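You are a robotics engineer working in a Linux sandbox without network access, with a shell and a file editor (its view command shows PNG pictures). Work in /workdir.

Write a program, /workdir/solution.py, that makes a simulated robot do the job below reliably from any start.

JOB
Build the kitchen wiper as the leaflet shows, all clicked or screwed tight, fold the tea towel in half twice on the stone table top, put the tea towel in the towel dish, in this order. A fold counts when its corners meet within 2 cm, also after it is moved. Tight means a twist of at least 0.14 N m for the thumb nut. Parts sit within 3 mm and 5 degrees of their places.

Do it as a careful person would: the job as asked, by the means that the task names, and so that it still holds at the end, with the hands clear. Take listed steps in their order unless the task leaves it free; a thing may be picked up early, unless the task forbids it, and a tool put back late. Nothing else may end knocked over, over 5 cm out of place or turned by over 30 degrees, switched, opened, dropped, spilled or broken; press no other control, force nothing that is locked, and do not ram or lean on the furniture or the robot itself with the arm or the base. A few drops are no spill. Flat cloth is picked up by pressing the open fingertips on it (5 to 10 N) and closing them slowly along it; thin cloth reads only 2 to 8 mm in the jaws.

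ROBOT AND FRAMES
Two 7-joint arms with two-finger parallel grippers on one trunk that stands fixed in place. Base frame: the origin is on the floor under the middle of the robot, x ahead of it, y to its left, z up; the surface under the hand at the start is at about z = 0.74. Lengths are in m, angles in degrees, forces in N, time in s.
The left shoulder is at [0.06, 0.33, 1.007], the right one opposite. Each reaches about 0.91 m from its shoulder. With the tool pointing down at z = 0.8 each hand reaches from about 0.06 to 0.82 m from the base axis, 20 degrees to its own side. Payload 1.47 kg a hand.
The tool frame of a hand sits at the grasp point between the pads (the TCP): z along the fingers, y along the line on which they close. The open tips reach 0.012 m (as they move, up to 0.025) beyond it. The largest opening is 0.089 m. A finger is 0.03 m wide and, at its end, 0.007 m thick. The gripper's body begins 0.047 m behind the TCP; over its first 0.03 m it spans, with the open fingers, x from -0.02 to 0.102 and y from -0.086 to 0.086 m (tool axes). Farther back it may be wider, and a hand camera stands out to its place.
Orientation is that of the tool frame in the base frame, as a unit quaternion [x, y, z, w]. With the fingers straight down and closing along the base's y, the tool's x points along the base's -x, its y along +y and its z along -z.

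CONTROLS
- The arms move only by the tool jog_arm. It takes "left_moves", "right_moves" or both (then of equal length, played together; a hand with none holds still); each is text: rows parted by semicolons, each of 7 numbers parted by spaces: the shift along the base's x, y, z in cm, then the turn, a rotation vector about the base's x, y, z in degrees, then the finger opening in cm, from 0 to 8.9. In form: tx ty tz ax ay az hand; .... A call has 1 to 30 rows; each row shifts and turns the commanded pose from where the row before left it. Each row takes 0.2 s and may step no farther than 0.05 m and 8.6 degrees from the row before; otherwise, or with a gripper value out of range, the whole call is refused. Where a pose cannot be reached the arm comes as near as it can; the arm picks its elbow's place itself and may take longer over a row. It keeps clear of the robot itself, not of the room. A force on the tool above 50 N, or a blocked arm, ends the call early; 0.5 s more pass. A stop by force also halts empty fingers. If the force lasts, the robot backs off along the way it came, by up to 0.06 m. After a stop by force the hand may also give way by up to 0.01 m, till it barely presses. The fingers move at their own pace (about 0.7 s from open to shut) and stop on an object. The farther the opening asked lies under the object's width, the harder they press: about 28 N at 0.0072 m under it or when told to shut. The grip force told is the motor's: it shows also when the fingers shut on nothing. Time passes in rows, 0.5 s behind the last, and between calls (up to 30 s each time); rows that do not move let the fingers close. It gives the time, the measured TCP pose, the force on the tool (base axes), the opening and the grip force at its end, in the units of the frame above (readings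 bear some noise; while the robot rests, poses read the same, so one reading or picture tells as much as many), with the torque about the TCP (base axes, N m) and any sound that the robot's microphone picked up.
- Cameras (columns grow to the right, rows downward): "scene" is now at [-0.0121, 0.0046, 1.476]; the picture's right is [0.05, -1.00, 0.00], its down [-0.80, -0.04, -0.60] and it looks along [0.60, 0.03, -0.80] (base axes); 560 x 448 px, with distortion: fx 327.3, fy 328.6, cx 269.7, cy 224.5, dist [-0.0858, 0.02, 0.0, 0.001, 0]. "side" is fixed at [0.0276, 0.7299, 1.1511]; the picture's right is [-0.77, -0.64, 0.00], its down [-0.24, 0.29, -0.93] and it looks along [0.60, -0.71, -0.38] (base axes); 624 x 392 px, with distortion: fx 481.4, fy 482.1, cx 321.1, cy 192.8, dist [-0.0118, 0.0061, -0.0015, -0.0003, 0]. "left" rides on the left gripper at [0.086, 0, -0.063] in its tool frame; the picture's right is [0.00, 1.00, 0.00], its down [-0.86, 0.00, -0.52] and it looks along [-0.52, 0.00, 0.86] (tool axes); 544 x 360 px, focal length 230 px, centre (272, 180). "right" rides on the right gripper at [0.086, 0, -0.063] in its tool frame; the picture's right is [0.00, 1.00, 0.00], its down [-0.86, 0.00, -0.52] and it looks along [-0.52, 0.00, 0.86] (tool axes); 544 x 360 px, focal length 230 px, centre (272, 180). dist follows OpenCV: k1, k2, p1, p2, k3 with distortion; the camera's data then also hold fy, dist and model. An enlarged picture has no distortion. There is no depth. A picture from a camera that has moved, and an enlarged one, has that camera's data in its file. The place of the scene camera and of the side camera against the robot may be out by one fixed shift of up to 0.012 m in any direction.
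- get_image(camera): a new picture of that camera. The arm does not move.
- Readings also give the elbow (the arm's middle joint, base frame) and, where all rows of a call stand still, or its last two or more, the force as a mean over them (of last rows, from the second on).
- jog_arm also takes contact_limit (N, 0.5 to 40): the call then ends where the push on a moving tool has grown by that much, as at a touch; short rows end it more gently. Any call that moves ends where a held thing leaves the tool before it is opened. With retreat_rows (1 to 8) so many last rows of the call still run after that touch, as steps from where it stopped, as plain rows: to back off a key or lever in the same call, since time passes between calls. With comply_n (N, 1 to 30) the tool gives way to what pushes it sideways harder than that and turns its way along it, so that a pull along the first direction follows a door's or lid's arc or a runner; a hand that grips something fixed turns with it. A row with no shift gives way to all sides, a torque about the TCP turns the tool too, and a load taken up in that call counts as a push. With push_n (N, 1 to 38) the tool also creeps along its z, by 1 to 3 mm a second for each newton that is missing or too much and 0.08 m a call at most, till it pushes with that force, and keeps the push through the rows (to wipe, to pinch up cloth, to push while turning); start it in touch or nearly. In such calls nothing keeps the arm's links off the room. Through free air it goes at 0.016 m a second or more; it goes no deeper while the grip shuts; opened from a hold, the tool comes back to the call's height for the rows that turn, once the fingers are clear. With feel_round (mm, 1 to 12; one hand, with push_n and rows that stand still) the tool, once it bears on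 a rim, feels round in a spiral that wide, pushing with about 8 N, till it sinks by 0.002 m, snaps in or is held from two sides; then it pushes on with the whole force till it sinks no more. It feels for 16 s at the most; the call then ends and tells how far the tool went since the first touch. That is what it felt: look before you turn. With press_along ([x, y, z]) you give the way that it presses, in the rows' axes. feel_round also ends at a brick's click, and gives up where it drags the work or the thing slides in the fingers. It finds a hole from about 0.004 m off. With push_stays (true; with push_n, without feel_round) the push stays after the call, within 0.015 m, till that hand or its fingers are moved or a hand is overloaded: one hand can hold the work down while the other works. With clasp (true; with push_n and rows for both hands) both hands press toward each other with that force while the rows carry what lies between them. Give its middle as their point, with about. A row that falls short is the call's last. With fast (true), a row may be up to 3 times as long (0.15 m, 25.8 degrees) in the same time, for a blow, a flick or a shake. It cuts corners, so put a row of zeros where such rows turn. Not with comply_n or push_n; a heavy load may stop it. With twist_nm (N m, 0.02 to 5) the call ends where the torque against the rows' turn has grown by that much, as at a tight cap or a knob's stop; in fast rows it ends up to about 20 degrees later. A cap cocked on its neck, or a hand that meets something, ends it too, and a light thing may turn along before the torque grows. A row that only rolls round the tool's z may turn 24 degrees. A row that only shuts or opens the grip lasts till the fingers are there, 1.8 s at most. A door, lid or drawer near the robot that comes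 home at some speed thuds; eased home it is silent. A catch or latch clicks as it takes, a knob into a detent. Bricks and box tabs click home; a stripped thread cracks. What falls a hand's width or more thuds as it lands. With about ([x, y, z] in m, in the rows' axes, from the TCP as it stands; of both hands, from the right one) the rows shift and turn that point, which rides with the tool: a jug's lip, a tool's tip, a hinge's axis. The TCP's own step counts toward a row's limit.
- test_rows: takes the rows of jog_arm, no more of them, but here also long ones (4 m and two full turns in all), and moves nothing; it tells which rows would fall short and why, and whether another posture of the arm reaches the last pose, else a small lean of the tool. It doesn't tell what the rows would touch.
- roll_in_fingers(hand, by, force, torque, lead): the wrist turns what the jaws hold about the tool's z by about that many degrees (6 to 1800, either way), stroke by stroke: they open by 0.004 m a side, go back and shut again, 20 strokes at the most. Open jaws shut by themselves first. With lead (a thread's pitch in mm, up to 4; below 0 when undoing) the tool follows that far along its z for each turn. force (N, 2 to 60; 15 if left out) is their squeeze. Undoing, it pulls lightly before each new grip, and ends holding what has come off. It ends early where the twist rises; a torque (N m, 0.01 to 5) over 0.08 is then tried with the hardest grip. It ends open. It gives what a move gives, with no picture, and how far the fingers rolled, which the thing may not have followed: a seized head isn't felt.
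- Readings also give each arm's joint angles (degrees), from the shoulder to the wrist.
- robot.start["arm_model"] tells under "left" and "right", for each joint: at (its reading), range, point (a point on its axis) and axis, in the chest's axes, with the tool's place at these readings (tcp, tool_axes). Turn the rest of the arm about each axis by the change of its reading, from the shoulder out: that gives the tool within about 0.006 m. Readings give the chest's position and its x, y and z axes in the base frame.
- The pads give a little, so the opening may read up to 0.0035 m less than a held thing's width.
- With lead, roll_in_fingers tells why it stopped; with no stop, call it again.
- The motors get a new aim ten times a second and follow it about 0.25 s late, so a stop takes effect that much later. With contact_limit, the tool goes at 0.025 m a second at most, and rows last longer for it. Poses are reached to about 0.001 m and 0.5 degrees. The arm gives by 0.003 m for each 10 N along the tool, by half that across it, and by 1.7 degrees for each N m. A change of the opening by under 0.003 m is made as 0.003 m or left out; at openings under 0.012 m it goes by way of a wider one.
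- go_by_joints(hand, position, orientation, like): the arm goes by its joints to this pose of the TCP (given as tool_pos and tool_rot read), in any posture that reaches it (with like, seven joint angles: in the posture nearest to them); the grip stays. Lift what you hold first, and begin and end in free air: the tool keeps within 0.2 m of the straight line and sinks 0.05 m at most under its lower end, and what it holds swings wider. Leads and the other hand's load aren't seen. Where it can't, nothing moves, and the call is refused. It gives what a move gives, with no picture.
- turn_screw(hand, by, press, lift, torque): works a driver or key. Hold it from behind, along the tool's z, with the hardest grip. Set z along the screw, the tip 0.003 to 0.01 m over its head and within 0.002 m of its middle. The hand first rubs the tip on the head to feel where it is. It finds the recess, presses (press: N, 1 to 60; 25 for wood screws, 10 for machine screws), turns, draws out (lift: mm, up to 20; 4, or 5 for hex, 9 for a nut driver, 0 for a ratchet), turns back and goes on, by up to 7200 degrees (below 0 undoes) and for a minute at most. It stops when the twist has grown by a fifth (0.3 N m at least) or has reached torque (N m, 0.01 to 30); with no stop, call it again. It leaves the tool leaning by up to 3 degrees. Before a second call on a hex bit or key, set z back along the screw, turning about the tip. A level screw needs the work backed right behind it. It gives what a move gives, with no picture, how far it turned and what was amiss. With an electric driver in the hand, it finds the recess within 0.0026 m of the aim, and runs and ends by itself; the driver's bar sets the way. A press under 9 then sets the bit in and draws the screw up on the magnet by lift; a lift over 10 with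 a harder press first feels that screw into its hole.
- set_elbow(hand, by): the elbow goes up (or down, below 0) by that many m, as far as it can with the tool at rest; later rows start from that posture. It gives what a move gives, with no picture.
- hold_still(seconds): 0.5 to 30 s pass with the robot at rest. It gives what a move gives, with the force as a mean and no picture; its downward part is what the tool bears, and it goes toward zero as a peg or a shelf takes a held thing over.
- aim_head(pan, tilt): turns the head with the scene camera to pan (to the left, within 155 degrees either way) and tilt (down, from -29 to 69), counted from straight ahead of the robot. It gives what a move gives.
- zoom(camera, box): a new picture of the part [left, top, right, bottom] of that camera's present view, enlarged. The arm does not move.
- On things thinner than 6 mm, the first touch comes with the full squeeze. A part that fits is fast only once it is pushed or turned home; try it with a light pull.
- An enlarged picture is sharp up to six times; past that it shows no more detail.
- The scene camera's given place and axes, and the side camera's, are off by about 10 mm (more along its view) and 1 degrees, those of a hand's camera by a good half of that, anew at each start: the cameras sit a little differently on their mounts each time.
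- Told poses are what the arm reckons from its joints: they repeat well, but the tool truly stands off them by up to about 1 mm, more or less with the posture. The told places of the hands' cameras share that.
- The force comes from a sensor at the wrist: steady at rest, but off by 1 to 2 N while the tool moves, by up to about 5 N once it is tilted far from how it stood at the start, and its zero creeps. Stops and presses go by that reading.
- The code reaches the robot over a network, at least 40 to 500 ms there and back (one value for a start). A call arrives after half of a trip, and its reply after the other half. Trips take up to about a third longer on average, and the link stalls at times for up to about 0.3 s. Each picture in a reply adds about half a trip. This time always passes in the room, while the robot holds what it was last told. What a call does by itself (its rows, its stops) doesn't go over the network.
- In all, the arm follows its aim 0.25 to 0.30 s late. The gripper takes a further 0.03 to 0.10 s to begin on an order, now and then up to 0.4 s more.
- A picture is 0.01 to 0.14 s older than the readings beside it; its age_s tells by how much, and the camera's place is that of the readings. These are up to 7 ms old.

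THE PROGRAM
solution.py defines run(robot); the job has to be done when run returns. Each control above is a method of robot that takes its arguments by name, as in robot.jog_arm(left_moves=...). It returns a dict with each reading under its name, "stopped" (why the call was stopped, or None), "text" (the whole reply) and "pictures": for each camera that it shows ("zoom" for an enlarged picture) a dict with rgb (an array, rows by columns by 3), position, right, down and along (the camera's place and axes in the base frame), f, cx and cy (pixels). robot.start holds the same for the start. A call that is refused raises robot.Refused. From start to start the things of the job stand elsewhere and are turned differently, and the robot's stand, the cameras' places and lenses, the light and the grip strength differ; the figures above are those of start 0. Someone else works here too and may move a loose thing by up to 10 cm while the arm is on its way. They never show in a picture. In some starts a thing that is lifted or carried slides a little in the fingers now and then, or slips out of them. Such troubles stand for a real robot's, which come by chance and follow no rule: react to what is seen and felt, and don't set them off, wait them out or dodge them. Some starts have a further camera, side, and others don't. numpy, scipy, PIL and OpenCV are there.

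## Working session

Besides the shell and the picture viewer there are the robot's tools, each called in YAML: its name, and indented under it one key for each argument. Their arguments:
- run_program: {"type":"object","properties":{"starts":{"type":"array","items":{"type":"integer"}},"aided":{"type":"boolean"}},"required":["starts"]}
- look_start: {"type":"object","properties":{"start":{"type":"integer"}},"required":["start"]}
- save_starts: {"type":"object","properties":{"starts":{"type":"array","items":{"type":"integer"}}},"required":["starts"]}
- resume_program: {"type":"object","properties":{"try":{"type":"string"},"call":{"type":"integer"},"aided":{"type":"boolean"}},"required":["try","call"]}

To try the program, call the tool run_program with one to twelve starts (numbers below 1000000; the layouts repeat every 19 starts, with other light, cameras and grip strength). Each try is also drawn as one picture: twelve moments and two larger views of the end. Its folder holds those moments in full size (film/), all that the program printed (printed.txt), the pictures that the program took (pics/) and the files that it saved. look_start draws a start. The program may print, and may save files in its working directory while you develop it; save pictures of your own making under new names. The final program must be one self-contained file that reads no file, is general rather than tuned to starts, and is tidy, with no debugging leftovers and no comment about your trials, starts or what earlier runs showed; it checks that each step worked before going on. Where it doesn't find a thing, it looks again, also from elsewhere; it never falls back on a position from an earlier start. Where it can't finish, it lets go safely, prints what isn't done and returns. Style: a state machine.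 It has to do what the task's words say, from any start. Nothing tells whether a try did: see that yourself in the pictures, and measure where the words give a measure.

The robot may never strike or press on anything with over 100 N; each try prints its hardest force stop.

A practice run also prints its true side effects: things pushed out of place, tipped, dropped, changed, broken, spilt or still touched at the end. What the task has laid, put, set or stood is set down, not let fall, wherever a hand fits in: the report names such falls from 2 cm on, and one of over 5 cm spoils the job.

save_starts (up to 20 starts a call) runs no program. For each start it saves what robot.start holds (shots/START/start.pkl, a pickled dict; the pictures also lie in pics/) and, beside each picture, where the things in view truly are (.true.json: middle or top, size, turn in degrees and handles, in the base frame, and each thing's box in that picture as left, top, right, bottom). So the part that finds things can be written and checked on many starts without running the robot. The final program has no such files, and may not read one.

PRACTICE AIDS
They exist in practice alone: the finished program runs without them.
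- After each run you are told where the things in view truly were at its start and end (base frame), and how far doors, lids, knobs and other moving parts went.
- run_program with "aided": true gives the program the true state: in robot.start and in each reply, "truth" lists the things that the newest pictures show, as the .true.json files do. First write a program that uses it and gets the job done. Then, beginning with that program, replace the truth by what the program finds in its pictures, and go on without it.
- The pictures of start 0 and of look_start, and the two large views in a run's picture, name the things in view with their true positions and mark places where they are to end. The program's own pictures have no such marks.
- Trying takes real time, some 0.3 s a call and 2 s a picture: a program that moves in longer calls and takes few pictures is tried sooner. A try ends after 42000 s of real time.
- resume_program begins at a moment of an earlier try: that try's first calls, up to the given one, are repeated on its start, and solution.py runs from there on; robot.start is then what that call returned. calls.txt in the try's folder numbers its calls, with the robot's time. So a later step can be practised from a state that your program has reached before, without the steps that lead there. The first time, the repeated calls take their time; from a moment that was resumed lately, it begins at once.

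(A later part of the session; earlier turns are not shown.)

```bash
cd /workdir/dev; cat p3_parts.py
```

```text
# ---------------------------------------------------------------- the wiper's parts
# All parts have z = 0 at their underside. In the head's frame x runs along the head and y
# towards the end of the handle. Lengths in this section are in mm.

STUDS, PEGS = (-24, 24), (-108, -68, 68, 108)
PAD_PEGS, EYE = (102, 138), 186


def rounded_section(y, half_width, bottom, top, radius):
    """A cross-section of the handle, with rounded corners."""
    return np.array([[side * (half_width - radius + radius * math.cos(angle)), y,
                      level + way * radius * math.sin(angle)]
                     for side in (-1, 1) for way, level in ((-1, bottom + radius), (1, top - radius))
                     for angle in np.radians([0, 30, 60, 90])]) * MM


def stud(x, bottom):
    return turned([(2.9, bottom), (2.9, 32.5), (1.8, 34)], x, count=12)


def peg(x, bottom):
    return turned([(3, bottom), (3, 25), (2.2, 25.8)], x, count=12)


HEAD_PLATE = np.vstack([block((-120, 120), (-15, 15), (1, 6)), block((-119, 119), (-14, 14), (0, 7))])
SEATED_BAR = np.vstack([block((-120, 120), (-14.5,), (11, 19)), block((-120, 120), (14.5,), (18, 19))])
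STRIP_LIP = block((-120.5, 120.5), (15, 20), (0, 11))
HANDLE_SOLIDS = [
    np.vstack([block((-36.9, 36.9), (-14.5, 14.3), (19.3, 24)), block((-11, 11), (44.8,), (19.3, 24))]),
    np.vstack([rounded_section(y, 10.6, 8.5, 24, 1.5) for y in (36.8, 68)]),
    np.vstack([rounded_section(y, half, 0, 24, 5.5)
               for y, half in ((62, 11.2), (100, 16.9), (140.5, 16.9), (171.6, 13.6))]),
    turned([(16, 0), (16, 15.6)], 0, EYE)]


@dataclass(frozen=True, eq=False)
class Kind:
    """A kind of part: how it looks, where its body is, and how it is gripped."""

    name: str
    count: int
    shape: Shape
    body: list
    colour: str
    height: float
    grip_width: float
    grip_point: tuple = (0, 0)
    grip_floor: float = 0.8
    grip_offsets: tuple = (0, -9, 9)
    long_axis: float = None
    grip_yaw: float = 0
    reversible: bool = False
    shaded_shape: Shape = None

    @property
    def close_shape(self):
        """Its look on the work, in the shade of the hand."""
        return self.shaded_shape or self.shape

    @property
    def is_round(self):
        return self.long_axis is None

    def tops(self):
        """Points that cover the top of each of its solids."""
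        points = []
        for solid in self.body:
            outline = solid[hull_order(solid[:, :2] / MM), :2]
            grid = np.stack(np.meshgrid(*(np.linspace(low, high, math.ceil((high - low) / 0.003) + 1)
                                          for low, high in zip(outline.min(axis=0), outline.max(axis=0)))), axis=-1)
            grid = np.vstack([outline, grid.reshape(-1, 2)])
            grid = grid[inside_convex(outline / MM, grid / MM, 0.1)]
            points.append(np.c_[grid, np.full(len(grid), solid[:, 2].max())])
        return np.vstack(points)


def round_kind(name, count, profile, mixes, colour, shape=None, **grip):
    solid = turned(profile)
    radii, heights = zip(*profile)
    return Kind(name, count, shape or Shape([solid], mixes), [solid], colour, max(heights),
                2 * max(radii), **grip)


ALONG_BAR = (0, -35, 35, -70, 70)
HEAD = Kind("wiper head", 1,
            Shape([HEAD_PLATE] + [peg(x, 7) for x in PEGS], (RED,), blinds=[stud(x, 7) for x in STUDS],
                  details=[Shape([stud(x, 7) for x in STUDS], (STEEL,))]),
            [HEAD_PLATE] + [stud(x, 7) for x in STUDS] + [peg(x, 7) for x in PEGS],
            "red", 7, 53.8, grip_floor=12, long_axis=0, grip_yaw=90, reversible=True)
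STRIP = Kind("rubber strip", 1,
             Shape([block((-120.5, 120.5), (-28, 17), (4,))], (BLUE,),
                   [ring(3.65, 4, x) for x in STUDS + PEGS], [STRIP_LIP]),
             [block((-120.5, 120.5), (-28, 20), (0, 4)), STRIP_LIP],
             "blue", 4, 4, grip_point=(0, 18), grip_floor=5, grip_offsets=ALONG_BAR, long_axis=0)
BAR = Kind("clamp bar", 1,
           Shape([block((-120, 120), (-14.5, 14.5), (0, 8))], (RED,),
                 [ring(3.6, 8, x) for x in STUDS + PEGS]),
           [block((-120, 120), (-14.5, 14.5), (0, 8))], "red", 8, 29, grip_offsets=ALONG_BAR,
           long_axis=0, reversible=True)
HANDLE = Kind("wiper handle", 1,
              Shape(HANDLE_SOLIDS, (RED,), [ring(3.7, 24, x) for x in STUDS] + [ring(7.9, 15.5, 0, EYE)]),
              HANDLE_SOLIDS, "red", 20, 34, grip_point=(0, 120), grip_floor=4, long_axis=90, grip_yaw=90)
BUTTON = round_kind("black button", 4, [(7.9, 0), (7.9, 8.8), (6, 10.8)], (DARK,), "black", grip_floor=2)
NUT = round_kind("thumb nut", 2, [(10.65, 0), (10.65, 12)], (YELLOW,), "yellow",
                 shaded_shape=Shape([turned([(10.65, 0), (10.65, 12)])], (YELLOW, STEEL, DARK)))
PAD = round_kind("grip pad", 2, [(12.5, 0), (12.5, 8), (10.7, 9.8)], ((-2, 0, 2), DARK), "blue")
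EYELET_SOLIDS = [turned([(7, 0), (7.6, 0.8), (7.6, 10)]), turned([(10.8, 10), (10.8, 17.4), (10.2, 18)])]
EYELET = round_kind("hanging eyelet", 1, [(10.8, 0), (10.8, 18)], (), "white", grip_floor=11.5,
                    shape=Shape([ring(10.75, 17.6)], (BRIGHT,), [ring(4.4, 17)]),
                    shaded_shape=Shape(EYELET_SOLIDS, (BRIGHT, DARK, STEEL)))
DISH_SOLID = np.vstack([ring(radius, z, x, y, 24) for x, y in itertools.product((-57, 57), (-20, 20))
                        for radius, z in ((77, 33), (77, 30), (63, 0))])
DISH = Kind("towel dish", 1, Shape([DISH_SOLID], (DARK,), play=1.5 * MM),
            [DISH_SOLID, block((-160, 160), (-35, 35), (28, 36))], "black", 33, 194, long_axis=0, reversible=True)
KINDS = (HEAD, STRIP, BAR, HANDLE, BUTTON, NUT, PAD, EYELET)


@dataclass(eq=False)
class Part:
    kind: Kind
    frame: Frame
    merit: float = 0.0

    @property
    def middle(self):
        return self.frame.world(np.array([*self.kind.grip_point, self.kind.height / 2]) * MM)

    @property
    def solids(self):
        return [self.frame.world(points) for points in self.kind.body]

    @property
    def tops(self):
        return self.frame.world(self.kind.tops)

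    @property
    def lies_flat(self):
        return self.frame.axes[2, 2] > 1 - 1e-9 and abs(self.frame.pos[2] - TABLE_Z) < 1e-6

    @property
    def is_toppled(self):
        return self.frame.axes[2, 2] < 0.75

    def covers(self, point):
        return np.hypot(*(self.tops - point)[:, :2].T).min() < 4 * MM


@dataclass(frozen=True, eq=False)
class Seat:
    """A step of the leaflet: a part's place on the head, and the turns that it may have there.

    `entry` is the height over that place at which the part first meets its pegs, and `rest` the
    greatest height at which it is on them. `aside` is where to hold it so that the hand camera
    can see past it, and `press_at` where the fingers can press on it without meeting the handle.
    """

    kind: Kind
    place: tuple
    turns: tuple
    entry: float
    rest: float
    aside: tuple = (0, 0, 0)
    press_at: tuple = (0, 0, 0)

    def frames(self, head):
        return [head @ Frame.level(np.array(self.place) * MM, turn) for turn in self.turns]

    @property
    def solids(self):
        return Part(self.kind, self.frames(NO_ERROR)[0]).solids


ANY_TURN = (0, 90, 180, 270)
SEATS = [Seat(STRIP, (0, 0, 7), (0,), 27, 3, (0, -48, 0)),
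         Seat(BAR, (0, 0, 11), (0, 180), 23, 8, (0, -48, 0)),
         *(Seat(BUTTON, (x, 0, 19), (90, 270), 7, 3.5) for x in (-68, 68, -108, 108)),
         Seat(HANDLE, (0, 0, 0), (0,), 15, 3, (0, -110, 25)),
         *(Seat(NUT, (x, 0, 24), ANY_TURN, 10, 8) for x in STUDS),
         *(Seat(PAD, (0, y, 24), (90, 270), 5, 3) for y in PAD_PEGS),
         Seat(EYELET, (0, EYE, 6), (90, 270), 10, 7.5, press_at=(0, 6, 0))]
HANDLE_STEP = [seat.kind for seat in SEATS].index(HANDLE)


def work_kind(count):
    """The wiper after so many steps, known by the outline of its uppermost long parts."""
    if count == 0:
        return HEAD
    added = [solid for seat in SEATS[:count] for solid in seat.solids]
    small = [solid for seat in SEATS[:count] if seat.kind.is_round for solid in seat.solids]
    posts = [stud(x, 11) for x in STUDS] + [peg(x, 11) for x in PEGS]
    wiper = replace(HEAD, name="wiper", body=HEAD.body + added, grip_floor=21)
    if count == 1:
        shape = Shape([block((-120.5, 120.5), (-28, 17), (11,)), added[1]], (BLUE,), blinds=posts,
                      details=[Shape([peg(x, 11) for x in PEGS], (RED,))])
        return replace(wiper, shape=shape, colour="blue", height=11, reversible=False)
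    if count <= HANDLE_STEP:
        details = [Shape([stud(x, 19) for x in STUDS], (STEEL,)), Shape(small, (DARK,))][:1 + bool(small)]
        return replace(wiper, shape=Shape([SEATED_BAR], (RED,), blinds=posts + small, details=details), height=19)
    shape = Shape([SEATED_BAR] + HANDLE_SOLIDS, (RED,), blinds=posts + small,
                  details=[Shape(small[:4], (DARK,))], play=1.5 * MM)
    if count == HANDLE_STEP + 1:
        return replace(wiper, shape=shape, height=20, long_axis=90, grip_floor=26, reversible=False)
    return replace(HANDLE, name="wiper", body=wiper.body, shape=shape)


WORK_KINDS = [work_kind(count) for count in range(len(SEATS) + 1)]


def bearer_shape(step):
    """The outline of what bears the seat of a step; the handle has some play on the studs."""
    whole = WORK_KINDS[step].shape
    if step <= HANDLE_STEP:
        return whole
    if SEATS[step].kind is NUT:
        return replace(whole, solids=[SEATED_BAR], blinds=whole.blinds + HANDLE_SOLIDS, play=0.0)
    return Shape(HANDLE_SOLIDS, (RED,), blinds=whole.blinds + [SEATED_BAR])


# ---------------------------------------------------------------- finding things


def disc(radius):
    span = np.arange(-math.ceil(radius), math.ceil(radius) + 1)
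    return (np.hypot(*np.meshgrid(span, span)) <= radius).astype(np.uint8)


class Plan:
    """A view redrawn as seen from straight above; rows run along x and columns along y."""

    def __init__(self, view, low, high, z, step=MM, blinds=()):
        self.low, self.z, self.step = np.array(low[:2], float), z, step
        rows, columns = (np.arange(a, b, step) for a, b in zip(low[:2], high[:2]))
        points = np.stack(np.broadcast_arrays(rows[:, None], columns, z), axis=-1)
        u, v = np.moveaxis(view.project(points).astype(np.float32), -1, 0)
        free = np.full(view.rgb.shape[:2], 255, np.uint8)
        for blind in [*view.blinds, *blinds]:
            cv2.fillConvexPoly(free, np.clip(view.hull(blind), -2e4, 2e4).astype(np.int32), 0)
        rays = points - view.camera.pos
        self.slant = np.hypot(rays[..., 0], rays[..., 1]) / -rays[..., 2]
        self.seen = (self.slant < 2.2) & (cv2.remap(free, u, v, cv2.INTER_LINEAR) == 255)
        shrink = max(0.5, 0.4 * step / view.pixel_size(view.on_level(view.size / 2, z)))
        self.raw = cv2.remap(cv2.GaussianBlur(view.colour, (0, 0), shrink), u, v, cv2.INTER_LINEAR)
        self.colour = self.raw / self.bare_top()

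    def take_in(self, other):
        """Take over what another plan of the same area shows from more nearly above."""
        better = other.seen & (~self.seen | (other.slant < self.slant))
        for layer in ("raw", "colour", "slant", "seen"):
            getattr(self, layer)[better] = getattr(other, layer)[better]
        return self

    def bare_top(self):
        """The colour that the table top has at each place, shadows included."""
        red, green, blue = np.moveaxis(self.raw, -1, 0)
        stone = self.seen & (green > 0.62) & (abs(red - green) < 0.08) & (abs(blue - green + 0.03) < 0.1)
        size = (int(0.07 / self.step) | 1,) * 2
        weight = stone.astype(np.float32)
        total = cv2.blur(self.raw * weight[..., None], size)
        return (total + 0.02) / (cv2.blur(weight, size)[..., None] + 0.02)

    def point(self, column, row):
        return np.array([*(self.low + self.step * np.array([row, column])), self.z])

    def points(self, mask):
        return np.c_[self.low + self.step * np.argwhere(mask), np.full(int(mask.sum()), self.z)]

    def pixels(self, points):
        return ((np.asarray(points)[..., :2] - self.low) / self.step)[..., ::-1]

    def under(self, points):
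        """The mask of what lies under the convex hull of the points."""
        hull = cv2.convexHull(self.pixels(points).round().astype(np.int32))
        return cv2.fillConvexPoly(np.zeros(self.seen.shape, np.uint8), hull, 1) > 0

    def sample(self, mask, points):
        """A mask's values at these points; it is empty beyond the plan."""
        columns, rows = np.moveaxis(self.pixels(points), -1, 0)
        return ndimage.map_coordinates(mask, [rows, columns], order=0)

    def mask(self, colour):
        red, green, blue = np.moveaxis(self.colour, -1, 0)
        if colour == "red":
            found = (red - green > 0.3) & (green - blue < 0.28) & (red > 1.45 * green)
        elif colour == "yellow":
            found = (green - blue > 0.28) & (red > 0.97 * green)
        elif colour == "blue":
            found = blue - red > 0.09 + 0.05 * green
        elif colour == "green":
            found = (green - red > 0.025 * (green + 0.1)) & (green - blue > 0.11 * (green + 0.1)) & (green < 0.8)
        elif colour == "dull":
            found = (green < 0.68) & (red < green + 0.06)
        elif colour == "black":
            found = (self.colour.max(axis=2) < 0.58) & (red < green + 0.1) & (blue > 0.8 * green)
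        else:
            found = self.white_rings()
        return found & self.seen

    def white_rings(self):
        """Discs round the places where a bright ring encloses a darker hole."""
        light = self.colour[..., 2] * 0.5 + self.colour[..., 1] * 0.5
        scale = MM / self.step
        hole, inner, outer = (np.pad(disc(r * scale), math.ceil(10 * scale) - math.ceil(r * scale))
                              .astype(np.float32) for r in (3, 6, 10))
        band = (outer - inner) / (outer - inner).sum()
        rim = cv2.filter2D(light, -1, band)
        unevenness = np.sqrt(np.maximum(cv2.filter2D(light ** 2, -1, band) - rim ** 2, 0))
        depth = rim - cv2.filter2D(light, -1, hole / hole.sum())
        tint = cv2.filter2D(abs(self.colour[..., 0] - self.colour[..., 2]), -1, band)
        cores = (rim > 1.04) & (depth > 0.2 + unevenness) & (tint < 0.2)
        return cv2.dilate(cores.astype(np.uint8), disc(9 * scale)) > 0


def blobs(mask, smallest, largest=np.inf):
    """The connected patches of a mask whose area in pixels lies between the bounds."""
    count, labels, stats, _ = cv2.connectedComponentsWithStats(mask.astype(np.uint8))
    return [labels == index for index in range(1, count)
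            if smallest <= stats[index, cv2.CC_STAT_AREA] <= largest]


def round_guesses(kind, plan):
    radius = kind.grip_width / 2 * MM / plan.step
    mask = cv2.morphologyEx(plan.mask(kind.colour).astype(np.uint8), cv2.MORPH_CLOSE, disc(radius / 3))
    mask = cv2.morphologyEx(mask, cv2.MORPH_OPEN, disc(radius / 2))
    for blob in blobs(mask, 1.2 * radius ** 2, 9 * radius ** 2):
        yield Frame.level(at_height(plan.points(blob).mean(axis=0), TABLE_Z))


def main_directions(plan, blob):
    """The bearings of a patch's long axis and of its longest straight sides."""
    points = plan.points(blob)[:, :2]
    directions = [bearing(np.linalg.eigh(np.cov(points.T))[1][:, 1])]
    contour = max(cv2.findContours(blob.astype(np.uint8), cv2.RETR_EXTERNAL, cv2.CHAIN_APPROX_NONE)[0], key=len)
    corners = cv2.approxPolyDP(contour, 6 * MM / plan.step, True)[:, 0, ::-1] * plan.step
    for side in sorted(np.roll(corners, 1, axis=0) - corners, key=np.linalg.norm, reverse=True)[:6]:
        if np.linalg.norm(side) > 0.06 and all(abs(wrap(bearing(side) - known, 180)) > 4 for known in directions):
            directions.append(bearing(side))
    return directions


def long_guesses(kind, plan):
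    """Slide the part's footprint over each large patch of its colour."""
    mask = cv2.morphologyEx(plan.mask(kind.colour).astype(np.uint8), cv2.MORPH_CLOSE, disc(2 * MM / plan.step))
    half = round(0.21 / plan.step)
    for blob in blobs(mask, 0.0025 / plan.step ** 2):
        signs = np.where(blob, 1.0, -1.0 * (plan.seen & (mask == 0))).astype(np.float32)
        left, top, width, height = cv2.boundingRect(blob.astype(np.uint8))
        signs = np.pad(signs, 2 * half)[top:top + height + 4 * half, left:left + width + 4 * half]
        guesses = []
        for direction, flip in itertools.product(main_directions(plan, blob), (0, 180)):
            turn = Frame.level([0, 0, 0], direction - kind.long_axis + flip)
            footprint = np.zeros((2 * half + 1,) * 2, np.uint8)
            for solid in kind.shape.solids:
                pixels = turn.world(solid)[:, 1::-1] / plan.step + half
                cv2.fillConvexPoly(footprint, pixels[hull_order(pixels)].round().astype(np.int32), 1)
            stencil = 1.5 * footprint - 0.5 * cv2.dilate(footprint, disc(8 * MM / plan.step))
            scores = cv2.matchTemplate(signs, stencil.astype(np.float32), cv2.TM_CCORR)
            _, score, _, (column, row) = cv2.minMaxLoc(scores / abs(stencil).sum())
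            place = plan.point(left + column - half, top + row - half)
            guesses.append((score, Frame(at_height(place, TABLE_Z), turn.axes)))
        guesses.sort(key=lambda guess: -guess[0])
        for score, frame in guesses[:1 if kind.long_axis else 4]:
            if score > max(0.42, guesses[0][0] - 0.15):
                yield frame


def has_studs(view, frame):
    """Tells the head, with two grey studs among its red pegs, from the clamp bar."""
    def redness(xs):
        pixels = view.project(frame.world(block(xs, (0,), (11, 14, 17))))
        columns, rows = pixels[view.shows(pixels)].round().astype(int).T
        red, green, _ = view.colour[rows, columns].T
        return np.mean((red - green) / (red + green + 0.1)) if len(rows) else np.nan
    return bool(redness(PEGS) - redness(STUDS) > 0.17)


def find_parts(view, kinds, low, high, blinds=(), freedom=ON_TABLE):
    """The parts of these kinds that the view shows between two corners of the table."""
    found, plans = [], {}
    for kind in kinds:
        z = TABLE_Z + (kind.height if kind is EYELET or not kind.is_round else kind.height / 2) * MM
        style = (round(z / 0.01), MM if kind.is_round else 2 * MM)
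        if style not in plans:
            plans[style] = Plan(view, low, high, z, style[1], blinds)
        guesses = (round_guesses if kind.is_round else long_guesses)(kind, plans[style])
        parts = [Part(kind, *fit_shape(kind.shape, guess, [view], freedom,
                                       (2.5 if kind.is_round else 6) * MM, blinds)) for guess in guesses]
        for part in sorted(parts, key=lambda part: -part.merit):
            repeated = any(other.kind is kind and distance(other.middle, part.middle) < 0.02 for other in found)
            mistaken = kind in (HEAD, BAR) and has_studs(view, part.frame) != (kind is HEAD)
            if part.merit > 0.5 and not repeated and not mistaken:
                found.append(part)
    return found


def meeting_point(start, ray, other_start, other_ray):
    """Where the rays from two cameras meet, or None."""
    base = other_start - start
    depths = np.linalg.lstsq(np.c_[ray, -other_ray], base, rcond=None)[0]
    meet = depths.min() > 0.1 and np.linalg.norm(depths[0] * ray - depths[1] * other_ray - base) < 3 * MM
    return start + depths[0] * ray if meet and np.linalg.norm(base) > 0.05 else None


def fallen_guesses(kind, views, low, high, blinds):
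    """Rough frames for a part that may lie on top of something."""
    z = TABLE_Z + (8 + kind.height / 2) * MM
    plans = [Plan(view, low, high, z, MM if kind.is_round else 2 * MM, blinds) for view in views]
    if not kind.is_round:
        return [guess.raised(6 * MM) for plan in plans for guess in long_guesses(kind, plan)]
    rays = [(view.camera.pos, unit(at_height(guess.pos, z) - view.camera.pos))
            for view, plan in zip(views, plans) for guess in round_guesses(kind, plan)]
    points = [meeting_point(*ray, *other) for ray, other in itertools.combinations(rays, 2)]
    return [Frame(point).raised(-kind.height / 2 * MM) for point in points if point is not None and 0 < point[2] - TABLE_Z < 0.05]


def fit_fallen(kind, guesses, views, blinds, taken):
    """The part that fits best at one of the guesses, however it lies, other than at the places that are taken."""
    turns = [np.eye(3)] + [turn_by([180, 0, 0]), *(turn_by(90 * heading(angle)) for angle in range(0, 360, 45))] * kind.is_round
    tried, found = list(taken), []
    for guess in guesses:
        middle = Part(kind, guess).middle
        if all(np.linalg.norm(middle - place) > 0.008 for place in tried):
            tried.append(middle)
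            showing = [view for view in views if view.shows(view.project(guess.world(kind.tops)), blinds).any()]
            frames = [Frame(middle, turn) @ guess.shifted(-middle) for turn in turns]
            found += [Part(kind, *fit_shape(kind.close_shape, frame, showing, ANY_WAY, (4 if kind.is_round else 12) * MM, blinds))
                      for frame in frames]
    found = [part for part in found if all(np.linalg.norm(part.middle - place) > 0.008 for place in taken)]
    return max(found, key=lambda part: part.merit + 0.02 * part.frame.axes[2, 2], default=Part(kind, NO_ERROR))


def mount_error(parts, views, measured=False):
    """How a hand camera really sits, so that all its views agree on where the parts lie.

    The parts' places are solved for as well, unless they have been measured before.
    """
    matches = []
    for (index, part), view in itertools.product(enumerate(parts), views):
        frame, merit = fit_shape(part.kind.shape, part.frame, [view], (20, 20, 15, 0.7, 0.7, 10), 12 * MM)
        match = Match.find(view, part.kind.shape, frame, MM)
        if merit > 0.6 and len(match.points) > 60:
            matches.append((index, match))

    def misses(values):
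        error = nudged(NO_ERROR, values[:6])
        placed = [nudged(part.frame, [0, 0, 0, 0, 0, 0] if measured else [x, y, 0, 0, 0, yaw])
                  for part, (x, y, yaw) in zip(parts, values[6:].reshape(-1, 3))]
        return np.concatenate([match.misses(placed[index], match.view.told @ error) for index, match in matches]
                              + [0.01 * values])

    if len({match.view.told.pos.tobytes() for _, match in matches}) < (2 if measured else 3):
        raise Setback("too few clear views to find out how the hand camera sits")
    values = optimize.least_squares(misses, np.zeros(6 + 3 * len(parts)), loss="soft_l1").x
    result = optimize.least_squares(misses, values, loss="cauchy", f_scale=0.5)
    if np.median(abs(result.fun)) > (1.3 if measured else 0.7):
        raise Setback("the views of the hand camera do not agree")
    return nudged(NO_ERROR, result.x[:6])
```

```bash
cd /workdir/dev; cat p0_head.py p1_motion.py
```

```text
"""Build the kitchen wiper, fold the tea towel twice and put it in the towel dish."""
import collections
import enum
import functools
import itertools
import math
import re
from dataclasses import dataclass, field, replace

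import cv2
import numpy as np
from scipy import ndimage, optimize, spatial
from scipy.spatial.transform import Rotation

TABLE_Z = 0.74
MM = 0.001
UP = np.array([0.0, 0.0, 1.0])


class Setback(Exception):
    """A step did not work; the state machine may look again and repeat it."""


class Lost(Setback):
    """A part is not where it should be."""


def unit(vector):
    vector = np.asarray(vector, float)
    return vector / max(np.linalg.norm(vector), 1e-12)


def distance(a, b):
    """Distance of two points as seen from above."""
    return math.hypot(a[0] - b[0], a[1] - b[1])


def wrap(angle, period=360.0):
    return (angle + period / 2) % period - period / 2


def heading(angle):
    return np.array([math.cos(math.radians(angle)), math.sin(math.radians(angle)), 0.0])


def bearing(vector):
    return math.degrees(math.atan2(vector[1], vector[0]))


def at_height(point, z):
    return np.array([point[0], point[1], z])


def turn_z(angle):
    return Rotation.from_euler("z", angle, degrees=True).as_matrix()


def turn_by(rotation_vector):
    return Rotation.from_rotvec(rotation_vector, degrees=True).as_matrix()


def rotation_vector(matrix):
    return Rotation.from_matrix(matrix).as_rotvec(degrees=True)


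@dataclass(frozen=True)
class Frame:
    """Place and axes of a thing, a tool or a camera."""

    pos: np.ndarray
    axes: np.ndarray = field(default_factory=lambda: np.eye(3))

    @classmethod
    def level(cls, pos, yaw=0.0):
        return cls(np.array(pos, float), turn_z(yaw))

    @property
    def yaw(self):
        return bearing(self.axes[:, 0])

    @property
    def tilt(self):
        return math.degrees(math.acos(min(1.0, abs(self.axes[2, 2]))))

    def world(self, points):
        return np.asarray(points, float) @ self.axes.T + self.pos

    def local(self, points):
        return (np.asarray(points, float) - self.pos) @ self.axes

    def inverse(self):
        return Frame(-self.pos @ self.axes, self.axes.T)

    def shifted(self, shift):
        return Frame(self.pos + shift, self.axes)

    def raised(self, height):
        return self.shifted(height * UP)

    def __matmul__(self, other):
        return Frame(self.world(other.pos), self.axes @ other.axes)


# ---------------------------------------------------------------- arms

FINGERS_DOWN = np.diag([-1.0, 1.0, -1.0])
WIDE_OPEN = 0.089
CAMERA_IN_TOOL = np.array([0.086, 0.0, -0.063])
ROW_SHIFT, ROW_TURN, MAX_ROWS = 0.045, 8.0, 30
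ROLL_MARGIN, NEAREST, SPARE_REACH = 28.0, 0.21, 0.008
UPPER_ARM, FOREARM, WRIST, HAND = 0.297, 0.351, 0.076, 0.247
GIVE, STRETCH = 0.00047, 0.00012  # m for each N of a push: along the fingers, and outwards


def tool_frame(pos, yaw, lean=(0.0, 0.0, 0.0)):
    """Fingers down, the hand camera looking along `yaw`, then leant by a rotation vector."""
    return Frame(np.array(pos, float), turn_by(lean) @ turn_z(yaw) @ FINGERS_DOWN)


def yaw_and_lean(tool):
    fingers = tool.axes[:, 2]
    lean = unit(np.cross(-UP, fingers)) * math.degrees(math.acos(np.clip(-fingers[2], -1, 1)))
    return bearing(-(turn_by(-lean) @ tool.axes)[:, 0]), lean


def lean_towards(direction, angle):
    """The lean that points the fingers this far out of the vertical, along a bearing."""
    return angle * heading(direction - 90.0)


def tip_length(opening):
    """How far the fingertips reach beyond the tool's grasp point."""
    return np.interp(opening, [0.0, 0.016, 0.03, 0.048, 0.07, 0.089],
                     [0.0247, 0.025, 0.0246, 0.023, 0.0186, 0.0122])


class Arm:
    """One arm with its gripper. It keeps track of the pose that it was last told."""

    def __init__(self, body, side):
        self.body, self.side = body, side
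        self.model = {key: np.array(value, float)
                      for key, value in body.robot.start["arm_model"][side].items()}
        self.chest = Frame(np.array(body.readings["chest position"], float),
                           np.array(body.readings["chest axes"], float).T)
        self.shoulder = self.chest.world(self.model["point"][0])
        self.aim = self.pose
        self.opening = min(self.width, WIDE_OPEN)
        self.is_stuck = False

    def reading(self, name):
        return self.body.readings[f"{self.side}_{name}"]

    @property
    def pose(self):
        return Frame(np.array(self.reading("tool_pos"), float),
                     Rotation.from_quat(self.reading("tool_rot")).as_matrix())

    @property
    def width(self):
        return self.reading("grip_width")

    @property
    def holds_something(self):
        return self.reading("finger_force") > 2 and self.width > self.opening + 0.5 * MM

    @property
    def force(self):
        return np.array(self.reading("contact_force"), float)

    @property
    def torque(self):
        return np.array(self.reading("torque"), float)

    @property
    def is_contorted(self):
        """Whether the joints have drifted away from the plain posture with the elbow up."""
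        _, _, upper_arm, elbow, forearm, wrist, _ = self.reading("joint angles")
        return self.is_stuck or max(abs(upper_arm), abs(forearm)) > 45 or wrist < 5 or elbow < 20

    def azimuth(self, point):
        return bearing(np.asarray(point) - self.shoulder)

    def roll(self, tool):
        """The hand's yaw against the arm's direction; the wrist cannot turn through 0."""
        return (yaw_and_lean(tool)[0] - self.azimuth(tool.world([0, 0, -0.25]))) % 360.0

    def spare_reach(self, tool):
        """How much farther the arm could stretch at this pose; below 0 it cannot take it."""
        if not ROLL_MARGIN <= self.roll(tool) <= 360.0 - ROLL_MARGIN:
            return -1.0
        fingers = tool.axes[:, 2]
        to_wrist = tool.pos - HAND * fingers - self.shoulder
        along = to_wrist @ fingers
        across = np.linalg.norm(to_wrist - along * fingers) - WRIST
        return UPPER_ARM + FOREARM - math.hypot(along, across)

    def within_reach(self, tool):
        """The pose, drawn towards the shoulder as far as it lies beyond the arm's easy reach."""
        spare = self.spare_reach(tool) - SPARE_REACH
        return tool.shifted(1.3 * spare * heading(self.azimuth(tool.pos))) if -1 < spare < 0 else tool

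    def balls(self, tool):
        """Middles of balls that together cover the forearm and the hand, with the elbow up."""
        fingers = tool.axes[:, 2]
        flange = tool.pos - HAND * fingers
        wrist = flange - WRIST * unit(np.cross(np.cross(fingers, flange - self.shoulder), fingers))
        line, length = unit(wrist - self.shoulder), np.linalg.norm(wrist - self.shoulder)
        along = (UPPER_ARM ** 2 - FOREARM ** 2 + length ** 2) / (2 * length)
        elbow = self.shoulder + along * line + math.sqrt(max(UPPER_ARM ** 2 - along ** 2, 0)) * unit(UP - line[2] * line)
        return np.vstack([np.linspace(elbow, wrist, 7), np.linspace(flange, tool.pos - 0.08 * fingers, 4),
                          tool.world([[0.06, 0, -0.09], [0, 0.008, -0.07], [0, -0.008, -0.07]])])

    def poses_between(self, start, goal, step, least=1):
        (yaw, lean), (goal_yaw, goal_lean) = yaw_and_lean(start), yaw_and_lean(goal)
        turn = wrap(goal_yaw - yaw)
        turn += 360.0 * round((self.roll(goal) - self.roll(start) - turn) / 360.0)
        angle = math.hypot(turn, np.linalg.norm(goal_lean - lean)) * (1 + start.tilt / 200)
        count = max(least, math.ceil(np.linalg.norm(goal.pos - start.pos) / step),
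                    math.ceil(angle / ROW_TURN))
        return [tool_frame(start.pos + t * (goal.pos - start.pos), yaw + t * turn,
                           lean + t * (goal_lean - lean))
                for t in np.arange(1, count + 1) / count]

    def path(self, goals, step=ROW_SHIFT):
        """Poses, a row apart, through the goals; each goal is held for a row."""
        poses = [self.aim]
        for goal in goals:
            poses += self.poses_between(poses[-1], goal, step) + [goal]
        return poses[1:-1]

    def rows(self, poses, openings=None):
        text = []
        for before, after, opening in zip([self.aim] + poses, poses, openings or itertools.repeat(self.opening)):
            numbers = [*100 * (after.pos - before.pos),
                       *rotation_vector(after.axes @ before.axes.T), 100 * opening]
            text.append(" ".join(f"{number:.4f}" for number in numbers))
        return "; ".join(text)

    def move(self, *goals, step=ROW_SHIFT, opening=None, **options):
        if opening is not None:
            self.opening = min(opening, WIDE_OPEN)
        return self.body.play({self: self.path(goals, step)}, **options)

    def stay(self, rows=1, opening=None, **options):
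        if opening is not None:
            self.opening = min(opening, WIDE_OPEN)
        return self.body.play({self: [self.aim] * rows}, **options)

    def has_arrived(self, goal, tolerance=0.006):
        """After a move through free air: whether the hand is at its goal. The aim is kept from drifting off."""
        pose = self.pose
        share = 0.3 if np.linalg.norm(pose.pos - self.aim.pos) < 0.006 else 1.0
        self.aim = Frame(self.aim.pos + share * (pose.pos - self.aim.pos),
                         turn_by(share * rotation_vector(pose.axes @ self.aim.axes.T)) @ self.aim.axes)
        return np.linalg.norm(pose.pos - goal.pos) < tolerance

    def reach(self, *goals, **options):
        """Move through free air, and insist on arriving."""
        for way in (goals, goals[-1:]):
            if self.move(*way, **options)["stopped"]:
                break
            if self.has_arrived(goals[-1]):
                return
        self.is_stuck = True
        raise Setback(f"the {self.side} hand did not get where it was sent")

    def lower(self, goal, limit, step=0.005):
        """Go towards the goal until a touch; returns the height that is left."""
        self.move(goal, step=step, contact_limit=limit)
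        return self.pose.pos[2] - goal.pos[2]

    def come_down_to(self, goal):
        """Descend to the goal and make up for what the joints' friction keeps it off."""
        self.reach(goal, step=0.006)
        pose = self.pose
        self.move(Frame(2 * goal.pos - at_height(pose.pos, goal.pos[2]), goal.axes @ pose.axes.T @ goal.axes))

    def drawn_in(self, force):
        """The shift that makes up for how the arm stretches outwards when it pushes down."""
        return -STRETCH * force * heading(self.azimuth(self.aim.pos))

    def push(self, force, before=0.0, rows=3, **options):
        """Raise the push along the fingers to this force."""
        poses = [self.aim.shifted(self.drawn_in(force - before) * row / rows) for row in range(1, rows + 1)]
        return self.body.play({self: poses}, push_n=force, **options)

    def shut_slowly(self, force, step=0.004):
        """Shut the fingers bit by bit while they push with this force."""
        openings = [*np.arange(self.opening - step, 0.012, -step), 0.0, 0.0]
        moves = self.rows([self.aim] * len(openings), openings)
        self.body.call("jog_arm", push_n=force, **{f"{self.side}_moves": moves})
        self.aim, self.opening = self.pose, 0.0

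    def spin(self, angle, rate=23.0, **options):
        """Roll about the fingers, clockwise as seen from above, by `rate` degrees a row."""
        turns = np.linspace(0, angle, math.ceil(abs(angle) / rate) + 1)[1:] if angle else [0.0]
        return self.body.play({self: [self.aim @ Frame.level([0, 0, 0], turn) for turn in turns]}, **options)

    def back_off(self, height):
        """Rise from a push, which leaves the commanded pose an unknown way under the tool."""
        goal = self.pose.raised(height)
        self.move(self.aim.raised(height))
        self.aim = self.pose
        if goal.pos[2] - self.pose.pos[2] > 3 * MM:
            self.move(goal)

    def take_posture(self, goal):
        """Go to the goal by the joints, into the posture with the elbow up."""
        sign = self.model["axis"][0][2]
        roll = self.roll(goal) - 180.0
        like = [sign * self.azimuth(goal.pos), 0.0, 0.0, 120.0, 0.0, 60.0, -sign * roll]
        self.body.call("go_by_joints", hand=self.side, position=goal.pos.tolist(), like=like,
                       orientation=Rotation.from_matrix(goal.axes).as_quat().tolist())
        self.aim = goal if np.linalg.norm(self.pose.pos - goal.pos) < 3 * MM else self.pose
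        self.is_stuck = False


class Body:
    """The robot's controls and its latest readings."""

    def __init__(self, robot):
        self.robot = robot
        self.readings = dict(robot.start)
        self.sounds = []
        self.left, self.right = Arm(self, "left"), Arm(self, "right")
        self.arms = (self.left, self.right)

    def other(self, arm):
        return self.right if arm is self.left else self.left

    def call(self, control, **arguments):
        try:
            reply = getattr(self.robot, control)(**arguments)
        except self.robot.Refused as refusal:
            raise Setback(f"{control} was refused: {refusal}") from refusal
        self.readings.update(reply)
        self.sounds += re.findall("heard: (.*)", reply["text"])
        return reply

    def move_together(self, stages, step=ROW_SHIFT, **options):
        """Move the arms in step through stages; each stage gives a pose for each of them."""
        paths = {arm: [arm.aim] for arm in stages[0]}
        for stage in stages:
            count = max(len(arm.poses_between(paths[arm][-1], goal, step)) for arm, goal in stage.items())
            for arm, goal in stage.items():
                paths[arm] += arm.poses_between(paths[arm][-1], goal, step, count)
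        return self.play({arm: poses[1:] for arm, poses in paths.items()}, **options)

    def play(self, paths, **options):
        """Play a list of poses for one arm or for both, until its end or a stop."""
        length = max(map(len, paths.values()))
        paths = {arm: poses + poses[-1:] * (length - len(poses)) for arm, poses in paths.items()}
        for first in range(0, length, MAX_ROWS):
            parts = {arm: poses[first:first + MAX_ROWS] for arm, poses in paths.items()}
            moves = {f"{arm.side}_moves": arm.rows(poses) for arm, poses in parts.items()}
            reply = self.call("jog_arm", **moves, **options)
            for arm, poses in parts.items():
                strayed = reply["stopped"] or "push_n" in options or f"{arm.side} hand out of reach" in reply["text"]
                arm.aim = arm.pose if strayed else poses[-1]
            if reply["stopped"]:
                break
        return reply
```

```bash
cd /workdir/dev; sed -n 95,250p p2_vision.py; sed -n 1,209p p4_bench.py | grep -n "class \|def \|^[A-Z_, ]* = "; sed -n '/^class Bench/,$p' p4_bench.py
```

```text
            return np.array([135.0, 130.0, 118.0], np.float32)
        return np.median(pixels[stone], axis=0)

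    def project(self, points, camera=None):
        local = (camera or self.camera).local(points)
        return self.centre + self.focal * local[..., :2] / np.maximum(local[..., 2:], 0.005)

    def rays(self, pixels):
        flat = (np.asarray(pixels, float) - self.centre) / self.focal
        return np.concatenate([flat, np.ones_like(flat[..., :1])], axis=-1) @ self.camera.axes.T

    def on_level(self, pixels, z):
        """Where the rays through these pixels meet a level plane."""
        rays = self.rays(pixels)
        return self.camera.pos + rays * (z - self.camera.pos[2]) / np.minimum(rays[..., 2:], -1e-3)

    def pixel_size(self, point):
        return self.camera.local(point)[2] / self.focal

    def hull(self, points):
        pixels = self.project(points)
        return pixels[hull_order(pixels)]

    def shows(self, pixels, blinds=(), border=2.0):
        """Which pixels lie in the picture and behind neither the gripper nor the blinds."""
        free = np.all((pixels > border) & (pixels < self.size - 1 - border), axis=1)
        for points in [*self.blinds, *blinds]:
            free &= ~inside_convex(self.hull(points), pixels, 3.0)
        return free

    def outline(self, shape, frame, blinds=(), count=260):
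        """Points on a shape's visible outline, each as weights of two of the shape's points."""
        pieces = shape.solids + shape.holes
        pixels = self.project(frame.world(shape.points))
        firsts = np.cumsum([0] + [len(piece) for piece in pieces])
        loops = [first + hull_order(pixels[first:last]) for first, last in zip(firsts, firsts[1:])]
        start = np.concatenate(loops)
        end = np.concatenate([np.roll(loop, -1) for loop in loops])
        owner = np.concatenate([np.full(len(loop), index) for index, loop in enumerate(loops)])
        edges = pixels[end] - pixels[start]
        lengths = np.hypot(*edges.T) + 1e-9
        marks = np.cumsum(lengths)
        along = np.arange(1.0, marks[-1], max(1.5, min(marks[-1] / count, 6.0)))
        edge = np.searchsorted(marks, along)
        share = (1 - (marks[edge] - along) / lengths[edge])[:, None]
        start, end, owner = start[edge], end[edge], owner[edge]
        normals = np.c_[edges[edge, 1], -edges[edge, 0]] / lengths[edge, None]
        normals[owner >= len(shape.solids)] *= -1
        places = self.project(frame.world(shape.points[start] * (1 - share)
                                          + shape.points[end] * share))
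        keep = self.shows(places, [*blinds, *map(frame.world, shape.blinds)])
        for index, loop in enumerate(loops[:len(shape.solids)]):
            others = (owner != index) & (owner < len(shape.solids))
            keep &= ~(others & inside_convex(pixels[loop], places, 1.0))
        return start[keep], end[keep], share[keep], places[keep], normals[keep]

    def edges_near(self, places, normals, mixes, reach):
        """Along each normal, the offset and the height of the best step out of the part."""
        blur = max(0.8, reach / 10)
        offsets = np.arange(-math.ceil(reach) - 1, math.ceil(reach) + 1.1, 0.5)
        grid = (places[:, None] + offsets[:, None] * normals[:, None]).astype(np.float32)
        profiles = cv2.remap(cv2.GaussianBlur(self.colour, (0, 0), blur), grid[..., 0],
                             grid[..., 1], cv2.INTER_LINEAR, borderMode=cv2.BORDER_REPLICATE)
        falls = (profiles[:, :-4] - profiles[:, 4:]) @ np.array(mixes).T
        falls, offsets = falls.max(axis=2) * (blur + 0.7), offsets[2:-2]
        best = np.argmax(falls[:, 1:-1] * (1 - 0.4 * (offsets[1:-1] / reach) ** 2), axis=1) + 1
        before, peak, after = (falls[np.arange(len(best)), best + k] for k in (-1, 0, 1))
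        bend = np.minimum(before - 2 * peak + after, -1e-6)
        return offsets[best] + 0.5 * np.clip((before - after) / (2 * bend), -1, 1), peak


@dataclass
class Match:
    """Outline points of a shape and the edges that were found for them in one view."""

    view: View
    points: np.ndarray
    normals: np.ndarray
    targets: np.ndarray
    sought: int
    pixel: float

    @classmethod
    def find(cls, view, shape, frame, reach, blinds=()):
        start, end, share, places, normals = view.outline(shape, frame, blinds)
        points = shape.points[start] * (1 - share) + shape.points[end] * share
        pixel = max(view.pixel_size(frame.world(shape.points.mean(axis=0))), 0.05 * MM)
        if len(points) == 0:
            return cls(view, points, normals, places, 0, pixel)
        offsets, heights = view.edges_near(places, normals, shape.mixes, max(reach / pixel, 2.0))
        clear = heights > 0.07
        targets = places + offsets[:, None] * normals
        return cls(view, points[clear], normals[clear], targets[clear], len(points), pixel)

    def misses(self, frame, camera=None):
        """How far the outline lies from the edges, in mm."""
        places = self.view.project(frame.world(self.points), camera)
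        return ((places - self.targets) * self.normals).sum(axis=1) * self.pixel / MM

    def hits(self, frame, tolerance):
        return int(np.sum(abs(self.misses(frame)) < max(tolerance, 0.9 * self.pixel) / MM))


def nudged(frame, change):
    """The frame shifted (mm) and turned (degrees) about its own origin, in the base's axes."""
    return Frame(frame.pos + np.asarray(change[:3]) * MM, turn_by(change[3:]) @ frame.axes)


ON_TABLE, ANY_WAY = (30, 30, 0, 0, 0, 20), (20, 20, 15, 8, 8, 15)


def fit_shape(shape, frame, views, freedom=ON_TABLE, reach=4 * MM, blinds=(), tolerance=0.45 * MM):
    """Move a shape until its outline lies on the edges; returns its frame and the share that fits.

    `freedom` is the expected error of the guess in x, y, z (mm) and about x, y, z (degrees).
    """
    freedom = np.array(freedom, float)
    free = freedom > 0
    guess, values = frame, np.zeros(free.sum())

    def placed(values):
        change = np.zeros(6)
        change[free] = values
        return nudged(guess, change)

    def residuals(values):
        frame = placed(values)
        return np.concatenate([match.misses(frame) for match in matches]
                              + [0.5 * values / freedom[free]])

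    for span in np.geomspace(reach, 0.7 * MM + shape.play, 4):
        outlines = [Match.find(view, shape, frame, span, blinds) for view in views]
        if sum(len(match.points) for match in outlines) < 12:
            return frame, 0.0
        matches = outlines + [Match.find(view, detail, frame, span, blinds)
                              for view in views for detail in shape.details]
        values = optimize.least_squares(residuals, values, loss="cauchy", max_nfev=25,
                                        f_scale=span / MM / 4).x
        frame = placed(values)
    return frame, sum(m.hits(frame, tolerance + shape.play) for m in outlines) / sum(m.sought for m in outlines)


def follow_shape(shape, frame, view, freedom=ON_TABLE, blinds=(), least_merit=0.6):
    """The frame of a known thing that may have moved a little, or None if it is not there."""
    best, best_merit = None, least_merit
    for slack in (1, 2.5, 6):
        found, merit = fit_shape(shape, frame, [view], slack * np.array(freedom), slack * 3.5 * MM, blinds, MM)
        if merit > best_merit:
            best, best_merit = found, merit + 0.03
        if merit > 0.85:
            break
    log("  follow", round(best_merit - 0.03, 2), slack, round(merit, 2), (found.pos - frame.pos) * 1000, rotation_vector(found.axes @ frame.axes.T).round(1))
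    draw(view, [(shape, best or found, blinds)], f"look{COUNT[0]}.png")
    return best
5:TABLE_LOW, TABLE_HIGH = np.array([0.18, -0.80]), np.array([1.0, 0.72])
6:PARTS_LOW = np.array([0.18, -0.42])
7:LEAFLET_WIDTH, LEAFLET_HEIGHT = 0.42, 0.30
10:class Eye:
13:    def __init__(self, arm):
19:    def take(self, box):
23:    def look(self, points, margin=0.01):
33:    def look_round(self):
38:    def corrected(self, views):
42:def raised_points(views):
56:class Leaflet:
63:    def find(cls, views):
77:    def centred(self, views):
93:    def sheet(self, columns=2, rows=2):
97:    def kept_away(self, arm, pose, gap=0.16):
106:def table_edge(views, low, high, axis, inwards):
119:def towel_mask(plan, dark_ground=np.False_):
128:def carved(views, mask_of, levels, bench, step=4 * MM):
142:def dish_mask(plan):
147:def find_dish(views, bench):
162:def merged(sightings, least_merit=0.8):
182:def gaps_to_boxes(points, boxes):
188:class Bench:
191:    def __init__(self):
199:    def things(self):
203:    def blinds(self):
206:    def obstacles(self, *ignored, sheet=True, towel=True):
class Bench:
    """What is known of the things on the table."""

    def __init__(self):
        self.parts = []
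        self.work = None
        self.leaflet = self.dish = None
        self.front = self.left_end = None
        self.towel = np.zeros((0, 3))

    @property
    def things(self):
        return self.parts + ([self.work] if self.work else [])

    @property
    def blinds(self):
        return [self.leaflet.sheet()]

    def obstacles(self, *ignored, sheet=True, towel=True):
        """Points on the tops of everything that stands on the table."""
        return np.vstack([self.towel] * towel + [self.leaflet.sheet(60, 45)] * sheet
                         + [part.tops for part in [*self.things, self.dish] if part and part not in ignored])
```

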